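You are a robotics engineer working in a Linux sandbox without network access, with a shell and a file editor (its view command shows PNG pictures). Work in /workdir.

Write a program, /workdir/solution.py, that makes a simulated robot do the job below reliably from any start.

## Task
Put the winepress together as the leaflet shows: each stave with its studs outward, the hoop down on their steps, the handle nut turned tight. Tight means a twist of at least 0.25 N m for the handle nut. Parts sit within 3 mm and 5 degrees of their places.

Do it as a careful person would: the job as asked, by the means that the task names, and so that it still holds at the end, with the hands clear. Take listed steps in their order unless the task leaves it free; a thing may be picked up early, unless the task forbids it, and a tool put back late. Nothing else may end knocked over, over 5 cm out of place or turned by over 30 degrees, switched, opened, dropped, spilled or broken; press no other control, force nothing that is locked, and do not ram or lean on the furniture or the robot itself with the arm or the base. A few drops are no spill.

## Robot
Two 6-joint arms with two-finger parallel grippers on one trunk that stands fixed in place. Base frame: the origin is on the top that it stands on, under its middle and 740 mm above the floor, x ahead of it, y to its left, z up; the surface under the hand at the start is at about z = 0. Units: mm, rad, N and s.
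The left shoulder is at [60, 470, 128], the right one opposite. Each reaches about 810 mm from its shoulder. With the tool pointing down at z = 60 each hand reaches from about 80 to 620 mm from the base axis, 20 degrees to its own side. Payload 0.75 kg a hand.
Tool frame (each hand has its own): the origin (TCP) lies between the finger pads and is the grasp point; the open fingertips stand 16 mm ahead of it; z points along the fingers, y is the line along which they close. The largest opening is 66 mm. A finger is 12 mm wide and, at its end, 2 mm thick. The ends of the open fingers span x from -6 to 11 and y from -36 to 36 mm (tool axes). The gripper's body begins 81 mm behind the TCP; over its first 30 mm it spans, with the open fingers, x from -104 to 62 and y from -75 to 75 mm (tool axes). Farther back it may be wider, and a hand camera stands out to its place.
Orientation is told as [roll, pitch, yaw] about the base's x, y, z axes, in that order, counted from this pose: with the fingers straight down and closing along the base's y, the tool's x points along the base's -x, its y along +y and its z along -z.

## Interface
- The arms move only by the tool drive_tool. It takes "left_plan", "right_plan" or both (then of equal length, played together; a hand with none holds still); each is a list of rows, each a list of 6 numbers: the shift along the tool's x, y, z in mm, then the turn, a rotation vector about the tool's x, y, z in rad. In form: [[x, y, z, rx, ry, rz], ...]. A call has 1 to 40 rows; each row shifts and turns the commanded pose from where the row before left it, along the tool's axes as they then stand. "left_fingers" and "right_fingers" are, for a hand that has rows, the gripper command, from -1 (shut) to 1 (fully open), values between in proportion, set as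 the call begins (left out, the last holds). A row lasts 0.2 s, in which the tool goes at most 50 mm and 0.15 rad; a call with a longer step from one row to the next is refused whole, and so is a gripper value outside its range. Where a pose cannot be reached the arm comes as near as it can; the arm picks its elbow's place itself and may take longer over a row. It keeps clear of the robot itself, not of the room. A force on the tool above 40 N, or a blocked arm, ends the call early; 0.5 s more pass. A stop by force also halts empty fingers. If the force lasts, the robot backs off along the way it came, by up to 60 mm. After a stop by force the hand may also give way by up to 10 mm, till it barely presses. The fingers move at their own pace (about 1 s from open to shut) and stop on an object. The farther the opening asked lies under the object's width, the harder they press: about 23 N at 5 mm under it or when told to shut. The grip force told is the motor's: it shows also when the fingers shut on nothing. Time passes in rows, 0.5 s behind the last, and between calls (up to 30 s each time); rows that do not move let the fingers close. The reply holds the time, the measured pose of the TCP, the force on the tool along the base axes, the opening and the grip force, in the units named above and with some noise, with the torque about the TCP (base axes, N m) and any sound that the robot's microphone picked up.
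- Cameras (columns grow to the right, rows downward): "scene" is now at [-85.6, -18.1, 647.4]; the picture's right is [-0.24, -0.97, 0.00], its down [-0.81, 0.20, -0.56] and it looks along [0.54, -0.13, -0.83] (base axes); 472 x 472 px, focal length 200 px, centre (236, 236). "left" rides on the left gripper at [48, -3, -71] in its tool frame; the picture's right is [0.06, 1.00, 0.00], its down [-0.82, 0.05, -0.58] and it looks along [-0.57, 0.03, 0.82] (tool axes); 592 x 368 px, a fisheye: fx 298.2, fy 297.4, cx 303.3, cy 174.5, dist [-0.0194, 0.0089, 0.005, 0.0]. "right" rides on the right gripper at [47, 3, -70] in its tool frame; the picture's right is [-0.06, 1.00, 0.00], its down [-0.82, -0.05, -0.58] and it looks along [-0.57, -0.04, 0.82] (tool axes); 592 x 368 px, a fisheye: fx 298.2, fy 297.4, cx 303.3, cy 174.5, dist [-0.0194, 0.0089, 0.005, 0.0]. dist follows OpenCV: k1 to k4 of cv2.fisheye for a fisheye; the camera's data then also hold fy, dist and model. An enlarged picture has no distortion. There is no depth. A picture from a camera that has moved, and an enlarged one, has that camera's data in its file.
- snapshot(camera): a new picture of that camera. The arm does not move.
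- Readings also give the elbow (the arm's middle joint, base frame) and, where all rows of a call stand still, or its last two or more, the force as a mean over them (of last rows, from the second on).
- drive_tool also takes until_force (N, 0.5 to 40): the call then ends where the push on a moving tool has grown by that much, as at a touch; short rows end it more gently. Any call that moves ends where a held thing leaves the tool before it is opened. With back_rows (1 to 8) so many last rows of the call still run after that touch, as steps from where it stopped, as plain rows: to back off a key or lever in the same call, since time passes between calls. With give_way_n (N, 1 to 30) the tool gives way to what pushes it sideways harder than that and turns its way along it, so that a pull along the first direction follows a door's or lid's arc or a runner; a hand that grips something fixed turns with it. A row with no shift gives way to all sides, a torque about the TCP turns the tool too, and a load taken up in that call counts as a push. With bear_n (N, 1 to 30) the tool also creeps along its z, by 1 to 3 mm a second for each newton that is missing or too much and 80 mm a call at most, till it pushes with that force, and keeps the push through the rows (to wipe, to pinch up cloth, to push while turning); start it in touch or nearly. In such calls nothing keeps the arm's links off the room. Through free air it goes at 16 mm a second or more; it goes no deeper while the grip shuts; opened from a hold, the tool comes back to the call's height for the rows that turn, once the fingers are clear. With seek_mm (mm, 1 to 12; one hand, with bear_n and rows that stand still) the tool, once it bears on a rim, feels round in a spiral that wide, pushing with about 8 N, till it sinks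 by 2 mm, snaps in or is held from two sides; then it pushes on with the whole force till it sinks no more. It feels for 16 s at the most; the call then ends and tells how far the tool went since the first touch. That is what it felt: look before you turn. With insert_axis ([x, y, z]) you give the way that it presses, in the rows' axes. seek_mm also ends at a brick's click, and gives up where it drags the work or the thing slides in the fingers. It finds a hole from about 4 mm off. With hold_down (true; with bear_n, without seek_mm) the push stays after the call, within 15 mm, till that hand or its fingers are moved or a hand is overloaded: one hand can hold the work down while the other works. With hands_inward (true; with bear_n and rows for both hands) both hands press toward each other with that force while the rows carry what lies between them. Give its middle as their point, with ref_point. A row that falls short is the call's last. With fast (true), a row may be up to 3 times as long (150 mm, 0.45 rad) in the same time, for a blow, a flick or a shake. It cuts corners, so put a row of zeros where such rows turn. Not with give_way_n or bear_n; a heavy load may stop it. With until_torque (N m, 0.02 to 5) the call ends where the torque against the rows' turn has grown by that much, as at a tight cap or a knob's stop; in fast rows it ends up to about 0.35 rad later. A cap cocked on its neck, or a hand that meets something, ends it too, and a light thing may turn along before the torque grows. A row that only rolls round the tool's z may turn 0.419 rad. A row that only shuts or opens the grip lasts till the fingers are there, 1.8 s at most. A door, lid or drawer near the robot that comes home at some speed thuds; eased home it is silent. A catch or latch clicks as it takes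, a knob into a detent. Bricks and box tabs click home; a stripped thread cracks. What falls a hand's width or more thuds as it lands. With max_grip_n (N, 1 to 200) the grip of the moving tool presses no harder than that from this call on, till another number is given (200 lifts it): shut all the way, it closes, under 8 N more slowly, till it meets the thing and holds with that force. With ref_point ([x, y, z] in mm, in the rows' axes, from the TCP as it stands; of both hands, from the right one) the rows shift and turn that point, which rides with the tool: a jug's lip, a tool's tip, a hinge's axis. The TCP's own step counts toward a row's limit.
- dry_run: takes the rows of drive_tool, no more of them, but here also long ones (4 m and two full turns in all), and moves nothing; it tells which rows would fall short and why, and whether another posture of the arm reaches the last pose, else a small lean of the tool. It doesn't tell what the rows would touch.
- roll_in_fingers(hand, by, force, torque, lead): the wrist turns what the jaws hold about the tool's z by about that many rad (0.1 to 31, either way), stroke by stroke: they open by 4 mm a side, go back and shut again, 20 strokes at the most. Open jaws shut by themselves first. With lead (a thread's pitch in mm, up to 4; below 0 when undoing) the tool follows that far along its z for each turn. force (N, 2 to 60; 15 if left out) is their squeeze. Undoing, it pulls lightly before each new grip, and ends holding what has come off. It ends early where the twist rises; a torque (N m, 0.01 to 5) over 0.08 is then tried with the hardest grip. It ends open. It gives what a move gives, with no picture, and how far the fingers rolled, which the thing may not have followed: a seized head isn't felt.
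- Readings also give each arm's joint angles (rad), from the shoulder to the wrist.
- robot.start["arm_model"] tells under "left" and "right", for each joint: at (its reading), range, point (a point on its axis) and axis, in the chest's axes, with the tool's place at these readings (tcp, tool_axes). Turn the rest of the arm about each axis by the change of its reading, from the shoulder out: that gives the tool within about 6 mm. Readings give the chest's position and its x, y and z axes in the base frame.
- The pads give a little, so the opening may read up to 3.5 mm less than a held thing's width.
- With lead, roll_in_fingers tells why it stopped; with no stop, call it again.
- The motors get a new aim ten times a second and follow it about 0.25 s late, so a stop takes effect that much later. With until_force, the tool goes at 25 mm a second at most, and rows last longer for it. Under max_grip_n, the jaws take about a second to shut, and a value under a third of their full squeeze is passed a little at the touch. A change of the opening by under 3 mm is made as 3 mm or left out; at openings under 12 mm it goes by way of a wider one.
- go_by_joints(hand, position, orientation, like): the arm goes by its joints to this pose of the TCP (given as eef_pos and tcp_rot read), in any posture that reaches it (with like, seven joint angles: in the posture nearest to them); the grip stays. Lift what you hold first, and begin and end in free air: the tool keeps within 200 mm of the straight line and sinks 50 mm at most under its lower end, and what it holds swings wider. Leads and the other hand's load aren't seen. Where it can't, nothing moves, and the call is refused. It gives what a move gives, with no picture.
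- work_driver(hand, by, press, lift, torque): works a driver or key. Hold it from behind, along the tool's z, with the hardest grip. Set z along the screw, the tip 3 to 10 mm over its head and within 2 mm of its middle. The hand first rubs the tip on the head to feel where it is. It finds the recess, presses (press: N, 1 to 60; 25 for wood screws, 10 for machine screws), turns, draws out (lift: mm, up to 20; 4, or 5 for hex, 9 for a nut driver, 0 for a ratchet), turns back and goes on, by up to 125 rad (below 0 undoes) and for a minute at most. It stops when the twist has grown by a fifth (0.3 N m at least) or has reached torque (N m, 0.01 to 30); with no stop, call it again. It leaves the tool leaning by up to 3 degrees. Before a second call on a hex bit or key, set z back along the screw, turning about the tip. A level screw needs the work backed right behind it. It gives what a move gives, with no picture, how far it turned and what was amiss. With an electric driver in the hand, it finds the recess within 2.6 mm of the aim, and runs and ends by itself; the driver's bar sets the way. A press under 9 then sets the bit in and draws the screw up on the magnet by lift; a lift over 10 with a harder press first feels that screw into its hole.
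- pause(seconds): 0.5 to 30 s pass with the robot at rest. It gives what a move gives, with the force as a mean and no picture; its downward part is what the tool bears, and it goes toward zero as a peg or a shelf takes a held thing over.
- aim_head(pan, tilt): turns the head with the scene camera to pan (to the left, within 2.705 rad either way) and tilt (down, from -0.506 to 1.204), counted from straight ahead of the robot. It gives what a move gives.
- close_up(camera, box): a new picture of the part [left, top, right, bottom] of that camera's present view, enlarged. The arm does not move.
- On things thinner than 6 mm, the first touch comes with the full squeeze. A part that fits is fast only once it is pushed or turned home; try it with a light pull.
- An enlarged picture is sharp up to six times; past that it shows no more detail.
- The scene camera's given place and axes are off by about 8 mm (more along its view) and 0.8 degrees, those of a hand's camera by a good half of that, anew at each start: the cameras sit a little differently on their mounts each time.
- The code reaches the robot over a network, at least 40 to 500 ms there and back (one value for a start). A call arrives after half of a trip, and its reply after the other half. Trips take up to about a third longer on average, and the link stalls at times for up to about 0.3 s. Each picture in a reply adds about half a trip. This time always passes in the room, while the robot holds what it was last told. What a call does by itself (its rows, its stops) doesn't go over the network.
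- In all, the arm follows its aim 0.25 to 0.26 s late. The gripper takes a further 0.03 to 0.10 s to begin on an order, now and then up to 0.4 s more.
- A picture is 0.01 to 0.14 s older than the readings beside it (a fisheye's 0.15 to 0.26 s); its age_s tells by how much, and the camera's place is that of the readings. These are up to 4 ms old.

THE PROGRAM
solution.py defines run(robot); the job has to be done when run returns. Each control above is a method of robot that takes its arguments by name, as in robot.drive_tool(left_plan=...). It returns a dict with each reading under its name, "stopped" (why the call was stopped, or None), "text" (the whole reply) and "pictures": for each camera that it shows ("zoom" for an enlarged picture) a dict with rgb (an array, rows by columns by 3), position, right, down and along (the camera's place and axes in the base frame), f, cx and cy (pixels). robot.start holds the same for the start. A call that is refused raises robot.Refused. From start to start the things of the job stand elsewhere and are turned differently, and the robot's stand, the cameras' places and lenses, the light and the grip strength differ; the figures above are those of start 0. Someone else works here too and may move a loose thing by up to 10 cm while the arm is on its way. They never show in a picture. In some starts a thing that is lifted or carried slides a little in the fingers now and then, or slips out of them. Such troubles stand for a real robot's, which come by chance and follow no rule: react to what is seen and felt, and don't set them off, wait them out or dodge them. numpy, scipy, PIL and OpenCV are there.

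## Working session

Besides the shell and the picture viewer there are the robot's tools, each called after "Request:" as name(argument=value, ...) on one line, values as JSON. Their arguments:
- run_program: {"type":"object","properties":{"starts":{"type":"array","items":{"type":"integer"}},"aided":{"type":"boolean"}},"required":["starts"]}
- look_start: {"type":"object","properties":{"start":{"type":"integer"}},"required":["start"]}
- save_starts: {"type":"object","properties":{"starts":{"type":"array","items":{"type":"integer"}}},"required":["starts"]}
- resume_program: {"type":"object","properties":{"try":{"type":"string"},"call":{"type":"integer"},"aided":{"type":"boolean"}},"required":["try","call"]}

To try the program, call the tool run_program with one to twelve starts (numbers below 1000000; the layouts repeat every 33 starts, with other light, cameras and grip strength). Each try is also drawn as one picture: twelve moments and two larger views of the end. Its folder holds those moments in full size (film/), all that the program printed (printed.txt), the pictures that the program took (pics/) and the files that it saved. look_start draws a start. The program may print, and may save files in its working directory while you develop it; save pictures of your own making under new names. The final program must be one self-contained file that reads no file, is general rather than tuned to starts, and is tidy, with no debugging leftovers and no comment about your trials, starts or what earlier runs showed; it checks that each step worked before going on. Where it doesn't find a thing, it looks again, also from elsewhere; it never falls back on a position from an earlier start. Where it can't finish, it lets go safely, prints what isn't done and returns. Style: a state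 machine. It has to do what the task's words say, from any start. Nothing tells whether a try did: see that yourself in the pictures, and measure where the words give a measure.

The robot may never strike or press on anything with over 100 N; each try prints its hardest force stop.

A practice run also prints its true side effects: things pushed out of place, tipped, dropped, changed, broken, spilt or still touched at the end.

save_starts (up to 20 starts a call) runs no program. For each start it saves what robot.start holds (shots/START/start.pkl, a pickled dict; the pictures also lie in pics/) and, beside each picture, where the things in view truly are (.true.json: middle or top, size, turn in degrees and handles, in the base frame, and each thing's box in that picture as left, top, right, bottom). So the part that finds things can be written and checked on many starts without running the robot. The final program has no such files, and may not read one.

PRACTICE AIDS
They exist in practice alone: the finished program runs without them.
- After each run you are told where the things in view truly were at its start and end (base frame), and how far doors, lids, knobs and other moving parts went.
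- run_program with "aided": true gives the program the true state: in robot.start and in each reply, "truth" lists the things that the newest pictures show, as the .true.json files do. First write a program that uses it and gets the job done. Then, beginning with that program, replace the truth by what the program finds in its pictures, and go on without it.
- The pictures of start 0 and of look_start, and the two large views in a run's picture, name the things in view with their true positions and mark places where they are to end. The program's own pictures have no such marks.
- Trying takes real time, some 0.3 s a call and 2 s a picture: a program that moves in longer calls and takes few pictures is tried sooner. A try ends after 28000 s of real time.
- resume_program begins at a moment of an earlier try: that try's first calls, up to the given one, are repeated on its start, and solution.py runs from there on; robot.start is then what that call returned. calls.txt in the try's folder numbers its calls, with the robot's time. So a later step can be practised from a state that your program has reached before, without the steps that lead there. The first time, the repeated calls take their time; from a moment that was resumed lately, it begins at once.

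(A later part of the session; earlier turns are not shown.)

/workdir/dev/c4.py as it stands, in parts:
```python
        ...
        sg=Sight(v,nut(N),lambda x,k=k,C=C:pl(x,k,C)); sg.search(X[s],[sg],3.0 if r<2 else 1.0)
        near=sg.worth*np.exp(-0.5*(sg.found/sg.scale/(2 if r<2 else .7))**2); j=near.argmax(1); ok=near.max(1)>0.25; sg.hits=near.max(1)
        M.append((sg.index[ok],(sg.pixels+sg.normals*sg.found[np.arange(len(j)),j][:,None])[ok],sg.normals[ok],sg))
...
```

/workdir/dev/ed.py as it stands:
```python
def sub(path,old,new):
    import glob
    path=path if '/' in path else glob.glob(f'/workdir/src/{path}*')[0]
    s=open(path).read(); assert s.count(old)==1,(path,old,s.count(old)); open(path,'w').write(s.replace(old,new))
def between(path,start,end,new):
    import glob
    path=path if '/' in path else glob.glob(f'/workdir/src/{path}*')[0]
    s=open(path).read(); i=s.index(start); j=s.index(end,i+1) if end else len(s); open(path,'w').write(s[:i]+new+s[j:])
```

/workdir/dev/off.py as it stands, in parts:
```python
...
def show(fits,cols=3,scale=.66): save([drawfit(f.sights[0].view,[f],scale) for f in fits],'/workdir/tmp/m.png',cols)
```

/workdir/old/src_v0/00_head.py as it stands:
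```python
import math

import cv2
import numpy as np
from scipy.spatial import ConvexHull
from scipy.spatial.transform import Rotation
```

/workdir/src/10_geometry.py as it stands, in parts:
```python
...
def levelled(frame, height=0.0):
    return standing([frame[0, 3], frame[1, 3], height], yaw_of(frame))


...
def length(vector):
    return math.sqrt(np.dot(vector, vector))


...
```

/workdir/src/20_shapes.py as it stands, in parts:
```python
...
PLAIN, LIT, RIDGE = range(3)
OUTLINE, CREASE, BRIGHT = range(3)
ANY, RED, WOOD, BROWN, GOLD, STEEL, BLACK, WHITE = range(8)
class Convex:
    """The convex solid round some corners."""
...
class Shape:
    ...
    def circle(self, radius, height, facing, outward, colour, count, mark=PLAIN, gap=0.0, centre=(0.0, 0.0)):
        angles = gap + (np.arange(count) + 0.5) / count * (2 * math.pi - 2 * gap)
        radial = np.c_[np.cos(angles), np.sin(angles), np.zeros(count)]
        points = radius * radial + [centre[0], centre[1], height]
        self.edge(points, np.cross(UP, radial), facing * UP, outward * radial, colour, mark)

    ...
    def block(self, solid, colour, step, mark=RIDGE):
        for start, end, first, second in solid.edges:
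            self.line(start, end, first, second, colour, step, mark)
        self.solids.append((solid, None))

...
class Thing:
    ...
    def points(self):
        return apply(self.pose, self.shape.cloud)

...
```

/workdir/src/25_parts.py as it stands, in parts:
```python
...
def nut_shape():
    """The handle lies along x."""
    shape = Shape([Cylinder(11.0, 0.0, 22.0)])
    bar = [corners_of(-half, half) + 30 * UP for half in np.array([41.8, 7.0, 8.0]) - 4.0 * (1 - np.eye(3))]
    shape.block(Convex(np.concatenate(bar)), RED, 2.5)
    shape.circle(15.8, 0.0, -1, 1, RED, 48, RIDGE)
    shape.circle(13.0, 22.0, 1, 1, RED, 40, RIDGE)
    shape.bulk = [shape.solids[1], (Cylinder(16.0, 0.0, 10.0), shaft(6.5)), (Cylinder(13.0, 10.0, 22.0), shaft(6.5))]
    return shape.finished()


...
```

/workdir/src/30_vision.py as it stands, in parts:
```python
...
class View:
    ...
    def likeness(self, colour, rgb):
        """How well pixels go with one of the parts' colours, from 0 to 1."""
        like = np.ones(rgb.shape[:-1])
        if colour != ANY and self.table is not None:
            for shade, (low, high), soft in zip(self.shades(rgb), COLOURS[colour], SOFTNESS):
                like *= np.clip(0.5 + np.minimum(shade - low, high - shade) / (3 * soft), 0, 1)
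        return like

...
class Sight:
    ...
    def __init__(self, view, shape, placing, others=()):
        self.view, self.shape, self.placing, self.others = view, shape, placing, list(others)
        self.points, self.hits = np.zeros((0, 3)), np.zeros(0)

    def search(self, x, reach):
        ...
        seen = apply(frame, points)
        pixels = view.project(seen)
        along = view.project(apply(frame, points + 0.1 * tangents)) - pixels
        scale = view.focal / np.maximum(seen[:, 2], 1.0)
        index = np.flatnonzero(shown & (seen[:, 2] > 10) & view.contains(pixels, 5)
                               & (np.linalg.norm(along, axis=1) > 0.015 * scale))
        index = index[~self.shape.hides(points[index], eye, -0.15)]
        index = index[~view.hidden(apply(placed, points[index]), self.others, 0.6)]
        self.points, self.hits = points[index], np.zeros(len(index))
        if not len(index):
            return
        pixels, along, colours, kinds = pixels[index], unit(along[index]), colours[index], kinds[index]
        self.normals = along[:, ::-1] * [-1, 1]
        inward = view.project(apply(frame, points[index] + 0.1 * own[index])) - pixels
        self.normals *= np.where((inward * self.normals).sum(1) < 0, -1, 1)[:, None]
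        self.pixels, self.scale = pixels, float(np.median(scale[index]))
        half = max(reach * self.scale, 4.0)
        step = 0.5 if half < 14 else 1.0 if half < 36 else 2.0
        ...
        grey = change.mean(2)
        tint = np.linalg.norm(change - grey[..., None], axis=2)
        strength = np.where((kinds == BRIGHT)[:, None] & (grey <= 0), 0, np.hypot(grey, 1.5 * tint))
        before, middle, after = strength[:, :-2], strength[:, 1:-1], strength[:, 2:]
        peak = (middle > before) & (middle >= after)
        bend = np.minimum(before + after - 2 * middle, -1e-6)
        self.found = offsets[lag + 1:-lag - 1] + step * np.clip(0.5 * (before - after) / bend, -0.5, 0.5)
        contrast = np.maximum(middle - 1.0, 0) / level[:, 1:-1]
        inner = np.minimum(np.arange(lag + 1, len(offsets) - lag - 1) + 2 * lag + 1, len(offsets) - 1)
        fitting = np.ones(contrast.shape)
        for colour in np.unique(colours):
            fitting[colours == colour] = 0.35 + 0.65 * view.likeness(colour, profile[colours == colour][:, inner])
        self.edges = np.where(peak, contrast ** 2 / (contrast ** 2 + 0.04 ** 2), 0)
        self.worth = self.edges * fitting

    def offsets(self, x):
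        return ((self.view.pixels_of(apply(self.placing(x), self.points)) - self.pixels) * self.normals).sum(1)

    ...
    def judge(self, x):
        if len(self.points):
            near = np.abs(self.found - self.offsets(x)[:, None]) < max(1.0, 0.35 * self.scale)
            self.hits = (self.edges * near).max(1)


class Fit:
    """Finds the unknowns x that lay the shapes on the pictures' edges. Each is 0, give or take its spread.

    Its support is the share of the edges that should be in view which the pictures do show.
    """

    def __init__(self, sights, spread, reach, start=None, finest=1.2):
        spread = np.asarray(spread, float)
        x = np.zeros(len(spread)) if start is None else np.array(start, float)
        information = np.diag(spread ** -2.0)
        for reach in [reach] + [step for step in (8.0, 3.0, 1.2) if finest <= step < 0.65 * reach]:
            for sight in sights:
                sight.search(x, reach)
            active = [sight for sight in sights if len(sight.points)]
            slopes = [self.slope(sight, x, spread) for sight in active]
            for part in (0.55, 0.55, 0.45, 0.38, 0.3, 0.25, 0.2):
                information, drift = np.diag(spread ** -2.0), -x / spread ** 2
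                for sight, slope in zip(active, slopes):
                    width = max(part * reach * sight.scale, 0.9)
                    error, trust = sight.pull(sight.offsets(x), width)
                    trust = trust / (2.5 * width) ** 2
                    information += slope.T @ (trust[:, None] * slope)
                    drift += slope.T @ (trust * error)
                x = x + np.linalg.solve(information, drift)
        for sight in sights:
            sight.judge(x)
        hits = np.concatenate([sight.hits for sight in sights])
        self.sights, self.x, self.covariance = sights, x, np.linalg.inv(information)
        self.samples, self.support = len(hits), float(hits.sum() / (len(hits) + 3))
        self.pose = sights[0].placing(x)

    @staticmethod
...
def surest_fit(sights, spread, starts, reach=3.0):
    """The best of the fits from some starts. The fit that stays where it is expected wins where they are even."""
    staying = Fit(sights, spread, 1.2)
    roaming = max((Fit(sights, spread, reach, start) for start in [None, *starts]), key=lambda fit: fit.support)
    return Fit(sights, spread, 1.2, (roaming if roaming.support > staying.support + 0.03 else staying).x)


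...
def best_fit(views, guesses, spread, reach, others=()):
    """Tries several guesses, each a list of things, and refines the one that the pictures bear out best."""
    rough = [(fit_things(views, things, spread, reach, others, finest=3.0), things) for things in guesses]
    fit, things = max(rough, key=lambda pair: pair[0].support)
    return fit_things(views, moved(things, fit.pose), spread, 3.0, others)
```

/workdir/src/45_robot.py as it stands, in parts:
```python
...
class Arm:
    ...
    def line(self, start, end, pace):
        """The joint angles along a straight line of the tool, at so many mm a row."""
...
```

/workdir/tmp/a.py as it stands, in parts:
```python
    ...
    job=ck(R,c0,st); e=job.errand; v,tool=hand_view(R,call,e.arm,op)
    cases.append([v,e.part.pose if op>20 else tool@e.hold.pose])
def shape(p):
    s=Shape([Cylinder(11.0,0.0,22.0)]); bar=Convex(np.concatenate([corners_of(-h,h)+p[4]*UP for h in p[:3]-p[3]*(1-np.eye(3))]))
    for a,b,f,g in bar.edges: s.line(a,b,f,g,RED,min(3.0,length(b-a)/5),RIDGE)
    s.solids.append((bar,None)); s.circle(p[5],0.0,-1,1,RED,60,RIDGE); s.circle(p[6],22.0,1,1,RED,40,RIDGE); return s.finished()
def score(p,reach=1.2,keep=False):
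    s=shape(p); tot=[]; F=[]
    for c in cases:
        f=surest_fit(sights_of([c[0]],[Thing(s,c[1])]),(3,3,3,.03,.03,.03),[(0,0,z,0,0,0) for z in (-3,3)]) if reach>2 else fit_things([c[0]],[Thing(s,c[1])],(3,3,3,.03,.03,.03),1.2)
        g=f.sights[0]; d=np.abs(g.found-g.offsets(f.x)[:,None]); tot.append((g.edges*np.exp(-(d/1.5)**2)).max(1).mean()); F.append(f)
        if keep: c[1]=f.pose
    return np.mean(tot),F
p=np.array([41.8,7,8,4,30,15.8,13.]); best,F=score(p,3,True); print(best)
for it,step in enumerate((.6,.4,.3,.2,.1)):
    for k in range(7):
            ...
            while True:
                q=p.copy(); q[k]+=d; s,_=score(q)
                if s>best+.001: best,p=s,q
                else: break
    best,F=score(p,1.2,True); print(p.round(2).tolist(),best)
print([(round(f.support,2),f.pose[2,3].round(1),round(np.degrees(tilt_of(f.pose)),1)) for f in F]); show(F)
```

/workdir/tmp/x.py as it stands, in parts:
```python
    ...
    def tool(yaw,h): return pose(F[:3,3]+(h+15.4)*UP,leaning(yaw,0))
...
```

Request:
resume_program(try="024_start0", call=804)

```text
start 0: the program ran to its end; ended at 1594 s after 41 calls; force stops 0; side effects: fp nut is still touched; picture: runs/025_start0/film.png
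truly, at the start (base frame, mm): press pan middle [393.0, -157.0, 100.0], turned 179.0 degrees; stave middle [435.0, 259.0, 62.0], turned -92.0 degrees; stave middle [433.0, 211.0, 62.0], turned -92.0 degrees; stave middle [431.0, 163.0, 62.0], turned -92.0 degrees; stave middle [429.0, 115.0, 62.0], turned -92.0 degrees; stave middle [427.0, 67.0, 62.0], turned -92.0 degrees; stave middle [385.0, 261.0, 62.0], turned -92.0 degrees; stave middle [383.0, 213.0, 62.0], turned -92.0 degrees; stave middle [381.0, 165.0, 62.0], turned -92.0 degrees; stave middle [379.0, 117.0, 62.0], turned -92.0 degrees; stave middle [377.0, 69.0, 62.0], turned -92.0 degrees; hoop middle [422.0, -386.0, 9.0], turned -94.0 degrees; drain disc middle [211.0, -250.0, 11.0], turned 93.0 degrees; pressing plate middle [230.0, -410.0, 15.0], turned 86.0 degrees; spacer block middle [529.0, -515.0, 15.0], turned -152.0 degrees; spacer block middle [347.0, -616.0, 15.0], turned -24.0 degrees
truly, at the end (base frame, mm): press pan middle [393.0, -157.0, 100.0], turned 179.0 degrees; stave middle [412.0, -224.0, 118.0], turned 17.0 degrees; stave middle [444.0, -202.0, 118.0], turned 53.0 degrees; stave middle [456.0, -165.0, 118.0], turned 89.0 degrees; stave middle [444.0, -128.0, 118.0], turned 125.0 degrees; stave middle [414.0, -105.0, 118.0], turned 161.0 degrees; stave middle [342.0, -200.0, 118.0], turned -55.0 degrees; stave middle [330.0, -164.0, 118.0], turned -91.0 degrees; stave middle [343.0, -127.0, 118.0], turned -127.0 degrees; stave middle [375.0, -104.0, 118.0], turned -163.0 degrees; stave middle [373.0, -224.0, 118.0], turned -19.0 degrees; hoop middle [393.0, -164.0, 161.0], turned -53.0 degrees; drain disc middle [394.0, -164.0, 73.0], turned 75.0 degrees; pressing plate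 middle [393.0, -164.0, 99.0], turned 103.0 degrees; spacer block middle [393.0, -164.0, 129.0], turned -110.0 degrees; spacer block middle [393.0, -164.0, 159.0], turned 41.0 degrees
see 0.86 [0.  0.3 2.2] -0.0
0 [-0.3 -1.8 27.6] q6 2.593 [-22.  28.   5.] 49.8
see 0.89 [-0.2  0.3  1.5] 0.01
1 [ 1.1 -0.8 27.2] q6 2.588 [-24.  27.   8.] 49.8
see 0.86 [0.2 0.1 0.3] -0.07
2 [ 0.7 -1.7 26. ] q6 1.218 [-27.  21.  -2.] 49.6
stopped in row 28 (right hand): the torque grew by the amount asked; the commanded pose is now the measured one clock: 1573.7
left_eef_pos: [246.8, 446.0, 330.8]
left_tcp_rot: [-0.045, -0.014, 0.07]
left_contact_force: [-0.7, 0.8, -1.1]
left_wrist_torque: [0.0, -0.01, 0.01]
left_opening: 33.6
left_grasp_force: 0.0
left_joint angles: [0.084, -0.51, 0.0, 1.7, 0.045, 1.932, 0.168]
left_elbow: [-34.0, 478.2, 419.
[829]
None [ 0.2 -2.1 25.8] q6 1.236 [-26.  20.   7.] 49.9
None [ 0.6 -1.9 25.6] q6 1.242 [-28.  34.  27.] 50.2
None [ 0.5 -2.  25.6] q6 1.260 [-24.  37.  45.] 50.2
None [ 0.5 -2.  25.7] q6 1.279 [ 22. -40.  42.] 50.2
None [ 0.4 -2.  25.6] q6 1.307 [ -1. -20.  53.] 50.2
None [ 0.5 -2.  25.5] q6 1.335 [-23.  43.  58.] 50.5
None [ 0.5 -2.  25.5] q6 1.354 [ -3. -20.  64.] 50.5
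None [ 0.3 -2.  25.7] q6 1.379 [ 32. -27.  74.] 50.9
None [ 0.3 -2.  25.6] q6 1.402 [-28.  43.  79.] 50.9
None [ 0.2 -2.  25.6] q6 1.424 [ -1. -23.  83.] 50.9
None [ 0.2 -2.  25.6] q6 1.446 [-26.  50.  99.] 50.9
None [ 0.1 -2.  25.5] q6 1.465 [  4. -23. 101.] 50.9
None [ 0.1 -2.  25.5] q6 1.489 [ -1. -12. 108.] 50.9
None [ 0.1 -2.  25.6] q6 1.510 [ -4. -14. 122.] 50.9
None [-0.  -2.  25.6] q6 1.531 [ 18. -34. 128.] 50.9
None [-0.  -2.  25.6] q6 1.552 [ 30. -53. 138.] 51.0
```

```bash
cd /workdir; grep -h TEXT runs/02[345]*/log.txt | cut -c1-200; python - <<'EOF'
exec(open('/workdir/dev/ed.py').read())
between('30','        inner = np.minimum(','    def offsets(','''        places = np.arange(lag + 1, len(offsets) - lag - 1)
        inner, outer = np.minimum(places + 2 * lag + 1, len(offsets) - 1), np.maximum(places - 2 * lag - 1, 0)
        fitting = np.ones(contrast.shape)
        for colour in set(colours) - {ANY}:
            like, outline = view.likeness(colour, profile[colours == colour]), kinds[colours == colour] == OUTLINE
            fitting[colours == colour] = (0.35 + 0.65 * like[:, inner]) * (1 - 0.5 * outline[:, None] * like[:, outer])
        self.edges = np.where(peak, contrast ** 2 / (contrast ** 2 + 0.04 ** 2), 0)
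        self.worth = self.edges * fitting

''')
sub('30','''        self.points, self.hits = np.zeros((0, 3)), np.zeros(0)
''','''        self.points, self.hits, self.merit = np.zeros((0, 3)), np.zeros(0), 0.0
''')
sub('30','''        self.points, self.hits = points[index], np.zeros(len(index))
''','''        self.points, self.hits, self.merit = points[index], np.zeros(len(index)), 0.0
''')
sub('30','''            self.hits = (self.edges * near).max(1)
''','''            self.hits, self.merit = (self.edges * near).max(1), (self.worth * near).max(1).sum()
''')
sub('30','''    Its support is the share of the edges that should be in view which the pictures do show.
''','''    Its support is the share of the edges that should be in view which the pictures do show. Its merit, by which
    fits are compared, also counts whether those edges have the right colours.
''')
sub('30','''        self.pose = sights[0].placing(x)
''','''        self.pose, self.merit = sights[0].placing(x), sum(sight.merit for sight in sights) / (len(hits) + 10)
''')
sub('30','''for start in [None, *starts]), key=lambda fit: fit.support)
    return Fit(sights, spread, 1.2, (roaming if roaming.support > staying.support + 0.03 else staying).x)''','''for start in [None, *starts]), key=lambda fit: fit.merit)
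    return Fit(sights, spread, 1.2, (roaming if roaming.merit > 1.06 * staying.merit else staying).x)''')
sub('30','key=lambda pair: pair[0].support)','key=lambda pair: pair[0].merit)')
sub('20','''            self.line(start, end, first, second, colour, step, mark)
        self.solids''','''            self.line(start, end, first, second, colour, min(step, length(end - start) / 5), mark)
        self.solids''')
sub('25','''    shape.block(Convex(np.concatenate(bar)), RED, 2.5)
    shape.circle(15.8, 0.0, -1, 1, RED, 48, RIDGE)''','''    shape.block(Convex(np.concatenate(bar)), RED, 3.0)
    shape.circle(15.8, 0.0, -1, 1, RED, 60, RIDGE)''')
s=open('tmp/a.py').read()
s=s.replace("(3,3,3,.03,.03,.03)","c[2]").replace("cases.append([v,e.part.pose if op>20 else tool@e.hold.pose])","cases.append([v,levelled(e.part.pose) if op>20 else tool@e.hold.pose,(3,3,1,.003,.003,.03) if op>20 else (3,3,3,.01,.01,.03)])")
s=s.replace("        if keep: c[1]=f.pose\n","").replace("g.edges*np.exp","g.worth*np.exp").replace("s,_=score(q)","s,_=score(q,3)").replace("score(p,1.2,True)","score(p,3)").replace("(.6,.4,.3,.2,.1)","(.5,.3,.2)")
open('tmp/a.py','w').write(s)
EOF
python tmp/a.py
```

```text
829   TEXT drive_tool clock: 1573.7 | left_eef_pos: [246.8, 446.0, 330.8] | left_tcp_rot: [-0.045, -0.014, 0.07] | left_contact_force: [-0.7, 0.8, -1.1] | left_wrist_torque: [0.0, -0.01, 0.01] | left_
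0.4595464280880115
[41.3, 6.5, 8.5, 3.5, 30.0, 15.8, 13.0] 0.5447979680405897
[41.0, 6.5, 8.5, 3.5, 30.0, 15.8, 13.0] 0.5600889317282146
[41.0, 6.3, 8.5, 3.3, 30.2, 15.8, 13.0] 0.5776819719668753
[(0.79, np.float64(1.7), np.float64(0.0)), (0.69, np.float64(-0.7), np.float64(0.1)), (0.89, np.float64(0.8), np.float64(0.0)), (0.82, np.float64(37.2), np.float64(0.3)), (0.82, np.float64(40.2), np.float64(0.3)), (0.71, np.float64(32.4), np.float64(1.0))]
```

```bash
cd /workdir && ls && wc -l src/* dev/*.py && cat src/00_head.py src/10_geometry.py src/20_shapes.py src/25_parts.py
```

```text
dev
old
pics
runs
shots
solution.py
src
start0
tmp
    14 src/00_head.py
   117 src/10_geometry.py
   225 src/20_shapes.py
   144 src/25_parts.py
   206 src/30_vision.py
   141 src/35_finder.py
    52 src/40_kinematics.py
   241 src/45_robot.py
   112 src/50_space.py
   105 src/55_room.py
   107 src/58_calibration.py
   129 src/60_holds.py
   150 src/65_errand.py
   137 src/80_job.py
    27 dev/a9.py
    30 dev/a9b.py
    25 dev/a9c.py
    16 dev/a9d.py
    24 dev/a9e.py
    19 dev/a9f.py
    21 dev/c1.py
    45 dev/c2.py
    40 dev/c2b.py
    64 dev/c3.py
    49 dev/c4.py
    34 dev/c5.py
    45 dev/c6.py
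    25 dev/c7.py
    33 dev/calib.py
    24 dev/col.py
    34 dev/core.py
    72 dev/dbg.py
    31 dev/e1.py
    19 dev/e2.py
    10 dev/e3.py
     8 dev/e4.py
     8 dev/ed.py
     9 dev/hov.py
    24 dev/mock.py
    15 dev/mont.py
    35 dev/off.py
    22 dev/p1.py
    44 dev/p2.py
    27 dev/p3.py
    36 dev/p4.py
    37 dev/p5.py
    16 dev/p6.py
    51 dev/plib.py
    48 dev/plib2.py
    13 dev/s1.py
    15 dev/s2.py
    12 dev/s3.py
    22 dev/s4.py
     4 dev/s5.py
    27 dev/s6.py
    14 dev/s7.py
    44 dev/shapes_g.py
    40 dev/t_find.py
    12 dev/t_plan.py
    10 dev/t_r2.py
    19 dev/t_r3.py
    14 dev/t_r4.py
    18 dev/t_rack.py
    15 dev/t_reach.py
  3226 total
"""Puts the winepress together: disc, plate, spacers, staves, hoop, washer and handle nut."""

import itertools
import math
from collections import Counter
from enum import Enum, auto
from functools import lru_cache

import cv2
import numpy as np
from scipy.optimize import least_squares
from scipy.spatial import ConvexHull
from scipy.spatial.transform import Rotation

# ---------------------------------------------------------------- poses

UP = np.array([0.0, 0.0, 1.0])
TOOL_DOWN = np.diag([-1.0, 1.0, -1.0])
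DEGREE = math.pi / 180


def rot(vector):
    return cv2.Rodrigues(np.asarray(vector, float).reshape(3, 1))[0]


def rotvec(matrix):
    return Rotation.from_matrix(matrix[:3, :3]).as_rotvec()


def about_y(angle):
    cos, sin = math.cos(angle), math.sin(angle)
    return np.array([[cos, 0, sin], [0, 1, 0], [-sin, 0, cos]])


def about_z(angle):
    cos, sin = math.cos(angle), math.sin(angle)
    return np.array([[cos, -sin, 0], [sin, cos, 0], [0, 0, 1]])


def pose(position=(0.0, 0.0, 0.0), matrix=None):
    result = np.eye(4)
    result[:3, 3] = position
    if matrix is not None:
        result[:3, :3] = matrix
    return result


def standing(position, yaw=0.0):
    return pose(position, about_z(yaw))


def inverse(frame):
    return np.linalg.inv(frame)


def apply(frame, points):
    return np.asarray(points, float) @ frame[:3, :3].T + frame[:3, 3]


def shifted(frame, shift):
    return pose(frame[:3, 3] + shift, frame[:3, :3])


def raised(frame, height):
    return shifted(frame, height * UP)


def nudged(frame, change, pivot=None):
    """A pose shifted by change[:3] and turned by change[3:6] about a point, all in the axes of the pose's parent."""
    pivot = frame[:3, 3] if pivot is None else pivot
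    turn = rot(change[3:6])
    return pose(pivot + change[:3] + turn @ (frame[:3, 3] - pivot), turn @ frame[:3, :3])


def difference(frame, reference, point=(0.0, 0.0, 0.0)):
    """The shift of a point of a body, and the body's turn, from one pose to another."""
    return np.r_[apply(frame, point) - apply(reference, point), rotvec(frame[:3, :3] @ reference[:3, :3].T)]


def yaw_of(frame):
    return math.atan2(frame[1, 0], frame[0, 0])


def levelled(frame, height=0.0):
    return standing([frame[0, 3], frame[1, 3], height], yaw_of(frame))


def tilt_of(frame):
    return math.acos(np.clip(frame[2, 2], -1.0, 1.0))


def turn_of(first, second):
    return math.acos(np.clip(((first[:3, :3] * second[:3, :3]).sum() - 1) / 2, -1.0, 1.0))


def wrap(angle, period=2 * math.pi):
    return (angle + period / 2) % period - period / 2


def unit(vector):
    vector = np.asarray(vector, float)
    return vector / np.maximum(np.linalg.norm(vector, axis=-1, keepdims=True), 1e-9)


def length(vector):
    return math.sqrt(np.dot(vector, vector))


def heading(angle):
    return np.array([math.cos(angle), math.sin(angle), 0.0])


def bearing_of(vector):
    return math.atan2(vector[1], vector[0])


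def turn_between(first, second):
    """The shortest rotation that takes one direction into another."""
    axis = np.cross(first, second)
    return rot(unit(axis) * math.atan2(length(axis), float(np.dot(first, second))))


def leaning(yaw, lean):
    """The tool's axes when it faces yaw and its fingers lean forward; the camera is then on the low side."""
    return about_z(yaw) @ about_y(-lean) @ TOOL_DOWN


def corners_of(low, high):
    return np.array(list(itertools.product(*zip(low, high))), float)


# ---------------------------------------------------------------- shapes

PLAIN, LIT, RIDGE = range(3)
OUTLINE, CREASE, BRIGHT = range(3)
ANY, RED, WOOD, BROWN, GOLD, STEEL, BLACK, WHITE = range(8)


class Convex:
    """The convex solid round some corners."""

    def __init__(self, corners):
        corners = np.asarray(corners, float)
        hull = ConvexHull(corners)
        faces = np.unique(hull.equations.round(4), axis=0)
        self.normals, self.distances = faces[:, :3], -faces[:, 3]
        self.edges = []
        for face, neighbours in enumerate(hull.neighbors):
            for other in neighbours[neighbours > face]:
                first, second = hull.equations[[face, other], :3]
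                if first @ second < 0.999:
                    start, end = corners[np.intersect1d(hull.simplices[face], hull.simplices[other])]
                    self.edges.append((start, end, first, second))

    def cloud(self, step):
        return np.concatenate([np.linspace(start, end, 2 + int(length(end - start) / step))
                               for start, end, _, _ in self.edges])

    def span(self, starts, rays, grow):
        """Where rays enter and leave the solid."""
        room = self.distances + grow - starts @ self.normals.T
        rate = rays @ self.normals.T
        rate = np.where(np.abs(rate) < 1e-9, 1e-9, rate)
        reach = room / rate
        return np.where(rate < 0, reach, -np.inf).max(1), np.where(rate > 0, reach, np.inf).min(1)

    def distance(self, points):
        return (points @ self.normals.T - self.distances).max(1)


def box(low, high, frame=np.eye(4)):
    return Convex(apply(frame, corners_of(low, high)))


class Cylinder:
    """An upright cylinder."""

    def __init__(self, radius, low, high, centre=(0.0, 0.0)):
        self.radius, self.low, self.high, self.centre = radius, low, high, np.array(centre, float)

    def cloud(self, step):
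        angles = np.linspace(0, 2 * math.pi, max(6, int(2 * math.pi * self.radius / step)), endpoint=False)
        ring = self.centre + self.radius * np.c_[np.cos(angles), np.sin(angles)]
        levels = 2 + int((self.high - self.low) / max(step, self.radius))
        return np.concatenate([np.c_[ring, np.full(len(ring), z)] for z in np.linspace(self.low, self.high, levels)])

    def span(self, starts, rays, grow):
        flat, way = starts[:, :2] - self.centre, rays[:, :2]
        square = (way ** 2).sum(1) + 1e-9
        nearest = -(flat * way).sum(1) / square
        inside = nearest ** 2 - ((flat ** 2).sum(1) - (self.radius + grow) ** 2) / square
        half = np.where(inside > 0, np.sqrt(np.abs(inside)), -1e9)
        rise = np.where(np.abs(rays[:, 2]) < 1e-9, 1e-9, rays[:, 2])
        first, second = (self.low - grow - starts[:, 2]) / rise, (self.high + grow - starts[:, 2]) / rise
        return (np.maximum(nearest - half, np.minimum(first, second)),
                np.minimum(nearest + half, np.maximum(first, second)))

    def distance(self, points):
        aside = np.hypot(points[:, 0] - self.centre[0], points[:, 1] - self.centre[1]) - self.radius
        above = np.maximum(self.low - points[:, 2], points[:, 2] - self.high)
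        return np.hypot(np.maximum(aside, 0), np.maximum(above, 0)) + np.minimum(np.maximum(aside, above), 0)


def shaft(radius):
    return Cylinder(radius, -1e4, 1e4) if radius else None


class Shape:
    """A rigid thing: the edges that a camera can see of it, and the solids, each perhaps hollow, that it fills.

    An edge sample is a point, its tangent, and for each of the two faces that meet there the face's normal and the
    direction into it. A LIT edge borders an upward face that outshines its surroundings; a RIDGE shows only where
    it is part of the outline. The bulk, if given, is a coarser set of solids to keep clear of.
    """

    def __init__(self, solids=(), step=5.0):
        self.samples, self.barrels, self.solids = [np.zeros((0, 20))], [], [(solid, None) for solid in solids]
        self.bulk, self.step = None, step

    def finished(self):
        self.samples, self.bulk = np.concatenate(self.samples), self.bulk or self.solids
        self.cloud = np.unique(np.concatenate([solid.cloud(self.step) for solid, _ in self.bulk]).round(2), axis=0)
        self.middle = (self.cloud.min(0) + self.cloud.max(0)) / 2
        self.radius = float(np.linalg.norm(self.cloud - self.middle, axis=1).max())
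        return self

    def edge(self, points, tangents, first, second, colour, mark=PLAIN):
        points = np.asarray(points, float)
        tangents, first, second = (unit(np.broadcast_to(v, points.shape)) for v in (tangents, first, second))
        into_first, into_second = np.cross(tangents, first), np.cross(tangents, second)
        into_first *= -np.sign((into_first * second).sum(1, keepdims=True))
        into_second *= -np.sign((into_second * first).sum(1, keepdims=True))
        marks = np.tile([colour, mark], (len(points), 1))
        self.samples.append(np.c_[points, tangents, first, second, into_first, into_second, marks])

    def line(self, start, end, first, second, colour, step, mark=PLAIN):
        start, end = np.asarray(start, float), np.asarray(end, float)
        count = max(1, round(length(end - start) / step))
        parts = (np.arange(count)[:, None] + 1.0) / (count + 1.0)
        self.edge(start + parts * (end - start), end - start, first, second, colour, mark)

    def circle(self, radius, height, facing, outward, colour, count, mark=PLAIN, gap=0.0, centre=(0.0, 0.0)):
        angles = gap + (np.arange(count) + 0.5) / count * (2 * math.pi - 2 * gap)
        radial = np.c_[np.cos(angles), np.sin(angles), np.zeros(count)]
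        points = radius * radial + [centre[0], centre[1], height]
        self.edge(points, np.cross(UP, radial), facing * UP, outward * radial, colour, mark)

    def barrel(self, radius, low, high, colour, count):
        self.barrels.append((radius, low + (np.arange(count) + 1.0) / (count + 1.0) * (high - low), colour))

    def tube(self, bore, radius, low, high, colour, count, foot=True):
        self.circle(radius, high, 1, 1, colour, count)
        if foot:
            self.circle(radius, low, -1, 1, colour, count)
        if high - low > 6:
            self.barrel(radius, low, high, colour, int((high - low) / 3))
        self.solids.append((Cylinder(radius, low, high), shaft(bore)))

    def prism(self, profile, half, colour, step):
        """The edges of a counter-clockwise (x, z) profile drawn out along y; hollow corners are left out."""
        corners = np.array([[x, 0.0, z] for x, z in profile])
        sides = np.roll(corners, -1, 0) - corners
        normals = unit(np.cross([0.0, 1.0, 0.0], sides))
        across = np.array([0.0, half, 0.0])
        for k, corner in enumerate(corners):
            for end in (across, -across):
                self.line(corner + end, corner + sides[k] + end, normals[k], end, colour, step)
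            if sides[k] @ normals[k - 1] < 0:
                self.line(corner - across, corner + across, normals[k - 1], normals[k], colour, step / 2)

    def block(self, solid, colour, step, mark=RIDGE):
        for start, end, first, second in solid.edges:
            self.line(start, end, first, second, colour, min(step, length(end - start) / 5), mark)
        self.solids.append((solid, None))

    def edges_from(self, eye):
        """All edge samples as seen from a point: place, tangent, own side, colour, kind, and which face the eye."""
        points, tangents, first, second, into_first, into_second = np.split(self.samples[:, :18], 6, axis=1)
        colours, marks = self.samples[:, 18:].astype(int).T
        sight = unit(eye - points)
        facing_first, facing_second = (first * sight).sum(1), (second * sight).sum(1)
        crease = (facing_first > 0) & (facing_second > 0)
        take_first = np.where(crease, first[:, 2] >= second[:, 2], facing_first > 0)
        own = np.where(take_first[:, None], into_first, into_second)
        kinds = np.where(crease, CREASE, OUTLINE)
        kinds[(marks == LIT) & take_first | crease & (np.abs(first[:, 2] - second[:, 2]) > 0.6)] = BRIGHT
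        shown = np.maximum(facing_first, facing_second) > 0.03
        shown &= ~crease | (np.minimum(facing_first, facing_second) > 0.06) & (marks != RIDGE)
        columns = [[points], [tangents], [own], [colours], [kinds], [shown]]
        for radius, heights, colour in self.barrels:
            far, count = max(length(eye[:2]), radius * 1.0001), len(heights)
            for side in (-1, 1):
                radial = heading(bearing_of(eye) + side * math.acos(radius / far))
                values = (radius * radial + heights[:, None] * UP, np.tile(UP, (count, 1)), np.tile(-radial, (count, 1)),
                          np.full(count, colour), np.full(count, OUTLINE), np.full(count, far > radius * 1.15))
                for column, value in zip(columns, values):
                    column.append(value)
        return [np.concatenate(column) for column in columns]

    def hides(self, points, eye, grow):
        rays = eye - points
        nearest = 0.5 / np.linalg.norm(rays, axis=1)
        hidden = np.zeros(len(points), bool)
        for solid, hollow in self.solids:
            enter, leave = solid.span(points, rays, grow)
            enter, leave = np.maximum(enter, nearest), np.minimum(leave, 1.0)
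            hit = enter < leave
            if hollow is not None and hit.any():
                hollow_enter, hollow_leave = hollow.span(points, rays, -grow)
                hit &= (enter < hollow_enter) | (leave > hollow_leave)
            hidden |= hit
        return hidden

    def distance(self, points):
        nearest = np.full(len(points), np.inf)
        for solid, hollow in self.bulk:
            away = solid.distance(points)
            nearest = np.minimum(nearest, away if hollow is None else np.maximum(away, -hollow.distance(points)))
        return nearest


class Thing:
    """A shape at a pose in the base frame."""

    def __init__(self, shape, frame, kind=None):
        self.shape, self.pose, self.kind = shape, frame, kind

    @property
    def middle(self):
        return apply(self.pose, self.shape.middle)

    @property
    def points(self):
        return apply(self.pose, self.shape.cloud)

    @property
    def bottom(self):
        return float((self.shape.cloud @ self.pose[2, :3]).min() + self.pose[2, 3])

    def at(self, frame):
        return Thing(self.shape, frame, self.kind)

    def gap(self, other, enough):
        """The distance to another thing; anything beyond enough counts as enough."""
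        if length(self.middle - other.middle) > self.shape.radius + other.shape.radius + enough:
            return enough
        between = inverse(other.pose) @ self.pose
        least = enough
        for points, shape in ((apply(between, self.shape.cloud), other.shape),
                              (apply(inverse(between), other.shape.cloud), self.shape)):
            points = points[((points - shape.middle) ** 2).sum(1) < (shape.radius + enough) ** 2]
            if len(points):
                least = min(least, float(shape.distance(points).min()))
        return least


# ---------------------------------------------------------------- the winepress, the room and the gripper (mm)

FLOOR, SOCKET_TOP, SOCKET_RING, SPINDLE_TOP = 62.0, 82.0, 63.1, 200.0
STAVE_STEP, STAVE_LENGTH = 90.0, 112.0
SOCKETS = [standing(SOCKET_RING * heading(angle * DEGREE) + FLOOR * UP, angle * DEGREE) for angle in range(18, 360, 36)]
SLOTS = [standing([x, y, 6.0]) for x in (25.0, -25.0) for y in (-96.0, -48.0, 0.0, 48.0, 96.0)]
FINGERTIP = np.array([3.7, 0.0, 15.4])
WIDEST = 66.0


def pan_shape():
    """The origin is on the table under the spindle, and x points along the spout."""
    shape = Shape()
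    shape.circle(97.8, 76.3, 1, 1, RED, 100, gap=0.26)
    shape.circle(93.7, 76.3, 1, -1, RED, 100, LIT, gap=0.26)
    shape.circle(97.8, 62.4, -1, 1, RED, 80, gap=0.26)
    shape.barrel(5.9, SOCKET_TOP, 125.0, ANY, 10)
    shape.circle(4.0, SPINDLE_TOP, 1, 1, ANY, 12)
    shape.solids = [(Cylinder(97.8, 62.4, 76.3), shaft(93.7)), (Cylinder(97.8, FLOOR - 1, FLOOR), None),
                    (Cylinder(6.0, FLOOR, SPINDLE_TOP), None)]
    shape.bulk = [shape.solids[0], shape.solids[2], (Cylinder(98.0, 0.0, FLOOR), None),
                  (Cylinder(73.0, FLOOR, SOCKET_TOP), shaft(54.0)), (box([90, -19, 60], [124, 19, 77]), None)]
    depth = SOCKET_TOP - FLOOR
    for socket in SOCKETS:
        for thick, wide, outward in ((8.73, 16.55, 1), (6.35, 14.32, -1)):
            rim = apply(socket, [[thick, -wide, depth], [thick, wide, depth], [-thick, wide, depth], [-thick, -wide, depth]])
            for start, end in zip(rim, np.roll(rim, -1, 0)):
                shape.line(start, end, UP, outward * np.cross(end - start, UP), RED, 5.0, LIT)
        shape.solids.append((box([-8.73, -16.55, 0], [8.73, 16.55, depth], socket),
                             box([-6.35, -14.32, -500], [6.35, 14.32, 500], socket)))
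    for side in (-1, 1):
        shape.line([100, side * 17.6, 71], [122, side * 17.6, 71], UP, [0, side, 0], RED, 3.0)
    for angle in (60, 180, 300):
        foot = 91.5 * heading(angle * DEGREE)[:2]
        shape.circle(13.0, 3.0, 1, 1, BLACK, 16, centre=foot)
        shape.bulk.append((Cylinder(13.0, 0.0, 60.0, foot), None))
    return shape.finished()


def stave_shape():
    """The origin is in the middle of the foot, and x points to the side with the studs and the step."""
    profile = [(-6, 0), (6, 0), (6, STAVE_STEP), (1, STAVE_STEP), (1, 102), (-3, STAVE_LENGTH), (-6, STAVE_LENGTH)]
    neck = [[x, y, z] for x, z in profile[3:] + [(-6, STAVE_STEP)] for y in (-14, 14)]
    shape = Shape([box([-6, -14, 0], [6, 14, STAVE_STEP]), Convex(neck)])
    shape.prism(profile, 14.0, WOOD, 3.0)
    return shape.finished()


def wheel_shape(colour, thickness, hub, height):
    shape = Shape()
    shape.tube(6.5, 51.0, 0.0, thickness, colour, 80)
    shape.tube(6.5, hub, thickness, height, colour, 36, foot=False)
    shape.circle(6.5, height, 1, -1, colour, 20)
    return shape.finished()


def ring_shape(colour, bore, radius, height, band=()):
    shape = Shape()
    count = int(30 + radius)
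    shape.tube(bore, radius, 0.0, height, colour, count)
    shape.circle(bore, height, 1, -1, colour, int(15 + bore))
    shape.circle(bore, 0.0, -1, -1, colour, int(15 + bore))
    for level in band:
        shape.circle(radius, level, -1, 1, ANY, count)
    return shape.finished()


def nut_shape():
    """The handle lies along x."""
    shape = Shape([Cylinder(11.0, 0.0, 22.0)])
    bar = [corners_of(-half, half) + 30 * UP for half in np.array([41.8, 7.0, 8.0]) - 4.0 * (1 - np.eye(3))]
    shape.block(Convex(np.concatenate(bar)), RED, 3.0)
    shape.circle(15.8, 0.0, -1, 1, RED, 60, RIDGE)
    shape.circle(13.0, 22.0, 1, 1, RED, 40, RIDGE)
    shape.bulk = [shape.solids[1], (Cylinder(16.0, 0.0, 10.0), shaft(6.5)), (Cylinder(13.0, 10.0, 22.0), shaft(6.5))]
    return shape.finished()


def rack_shape():
    shape = Shape(step=12.0)
    shape.block(box([-44, -125, 0], [44, 125, 22]), ANY, 5.0, PLAIN)
    return shape.finished()


def leaflet_shape():
    """The origin is in the middle of the lower edge; the board leans back along x."""
    shape = Shape(step=25.0)
    shape.block(box([0, -209, 2], [3, 209, 298], pose(matrix=about_y(30 * DEGREE))), WHITE, 6.0)
    shape.bulk = [(Convex([[x, y, z] for x, z in ((-3, 0), (147, 262), (160, 262), (230, 0)) for y in (-212, 212)]), None)]
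    return shape.finished()


def finger_corner(side, opening, near, outer, back):
    """A point on one of a finger's four long edges, some way back from its tip."""
    return np.array([8.7 + 0.205 * back if near else -1.3 - 0.352 * back,
                     side * (opening / 2 + 0.097 * back + outer * (1.72 + 0.327 * back)), FINGERTIP[2] - back])


@lru_cache(maxsize=None)
def fingers_shape(opening):
    shape = Shape(step=6.0)
    for side in (-1, 1):
        corners = [finger_corner(side, opening, *which) for which in itertools.product((0, 1), (0, 1), (0, 62))]
        root = corners_of([-22, side * (opening / 2 + 5), -76], [21, side * (opening / 2 + 36), -50])
        shape.solids.append((Convex(np.r_[corners, root]), None))
        inner, outer, far, near = [0, -side, 0.097], [0, side, 0.424], [-1, 0, 0.352], [1, 0, 0.205]
        for start, end, first, second, step in (((0, 0, 0), (0, 0, 50), inner, far, 2.5),
                                                ((1, 1, 0), (1, 1, 35), outer, near, 2.0),
                                                ((0, 0, 0), (1, 0, 0), inner, UP, 1.0)):
            shape.line(finger_corner(side, opening, *start), finger_corner(side, opening, *end), first, second, BLACK, step)
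    return shape.finished()


class Kind:
    """A sort of part, with the colour, height and radius of the face by which it is spotted from above."""

    def __init__(self, name, shape, colour, level, radius, height, turns_alike=0):
        self.name, self.shape, self.colour, self.level, self.radius = name, shape, colour, level, radius
        self.height, self.turns_alike = height, turns_alike

    @property
    def round(self):
        return self.turns_alike == 0


PAN = Kind("pan", pan_shape(), RED, 73.0, 94.0, SPINDLE_TOP, 1)
DISC = Kind("drain disc", wheel_shape(STEEL, 3.0, 14.0, 22.0), STEEL, 4.0, 50.0, 22.0)
PLATE = Kind("pressing plate", wheel_shape(BROWN, 16.0, 22.0, 30.0), BROWN, 14.0, 51.0, 30.0)
SPACER = Kind("spacer block", ring_shape(WOOD, 6.5, 25.0, 30.0, (11.0, 19.0)), WOOD, 27.0, 26.0, 30.0)
STAVE = Kind("stave", stave_shape(), WOOD, 60.0, 14.0, STAVE_LENGTH, 1)
HOOP = Kind("hoop", ring_shape(BLACK, 66.4, 71.0, 18.0), BLACK, 9.0, 69.0, 18.0)
WASHER = Kind("thrust washer", ring_shape(GOLD, 6.6, 19.0, 10.0), GOLD, 7.0, 19.0, 10.0)
NUT = Kind("handle nut", nut_shape(), RED, 27.0, 20.0, 38.0, 2)
RACK = Kind("rack", rack_shape(), WOOD, 70.0, 90.0, 22.0, 1)
LEAFLET = Kind("leaflet", leaflet_shape(), WHITE, 0.0, 209.0, 260.0, 1)
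PALM = Shape([box([-30, -76, -112], [34, 76, -75]), box([30, -20, -105], [63, 20, -66]),
              box([-105, -26, -155], [-25, 26, -81]), box([-32, -38, -200], [36, 38, -100])], 12.0).finished()
ARM_BASE = Shape([Cylinder(122.0, 0.0, 24.0), Cylinder(76.0, 24.0, 85.0), Cylinder(62.0, 85.0, 165.0),
                  box([-230, -55, 0], [0, 55, 80])], 25.0).finished()
CAMERA_POLE = Shape([Cylinder(58.0, 0.0, 60.0, (5, 0)), Cylinder(45.0, 60.0, 300.0, (-25, 0)),
                     Cylinder(45.0, 300.0, 720.0, (-165, 0))], 25.0).finished()
ARM_LINK = Shape([box([-36, -36, -30], [36, 36, 335])], 30.0).finished()
```

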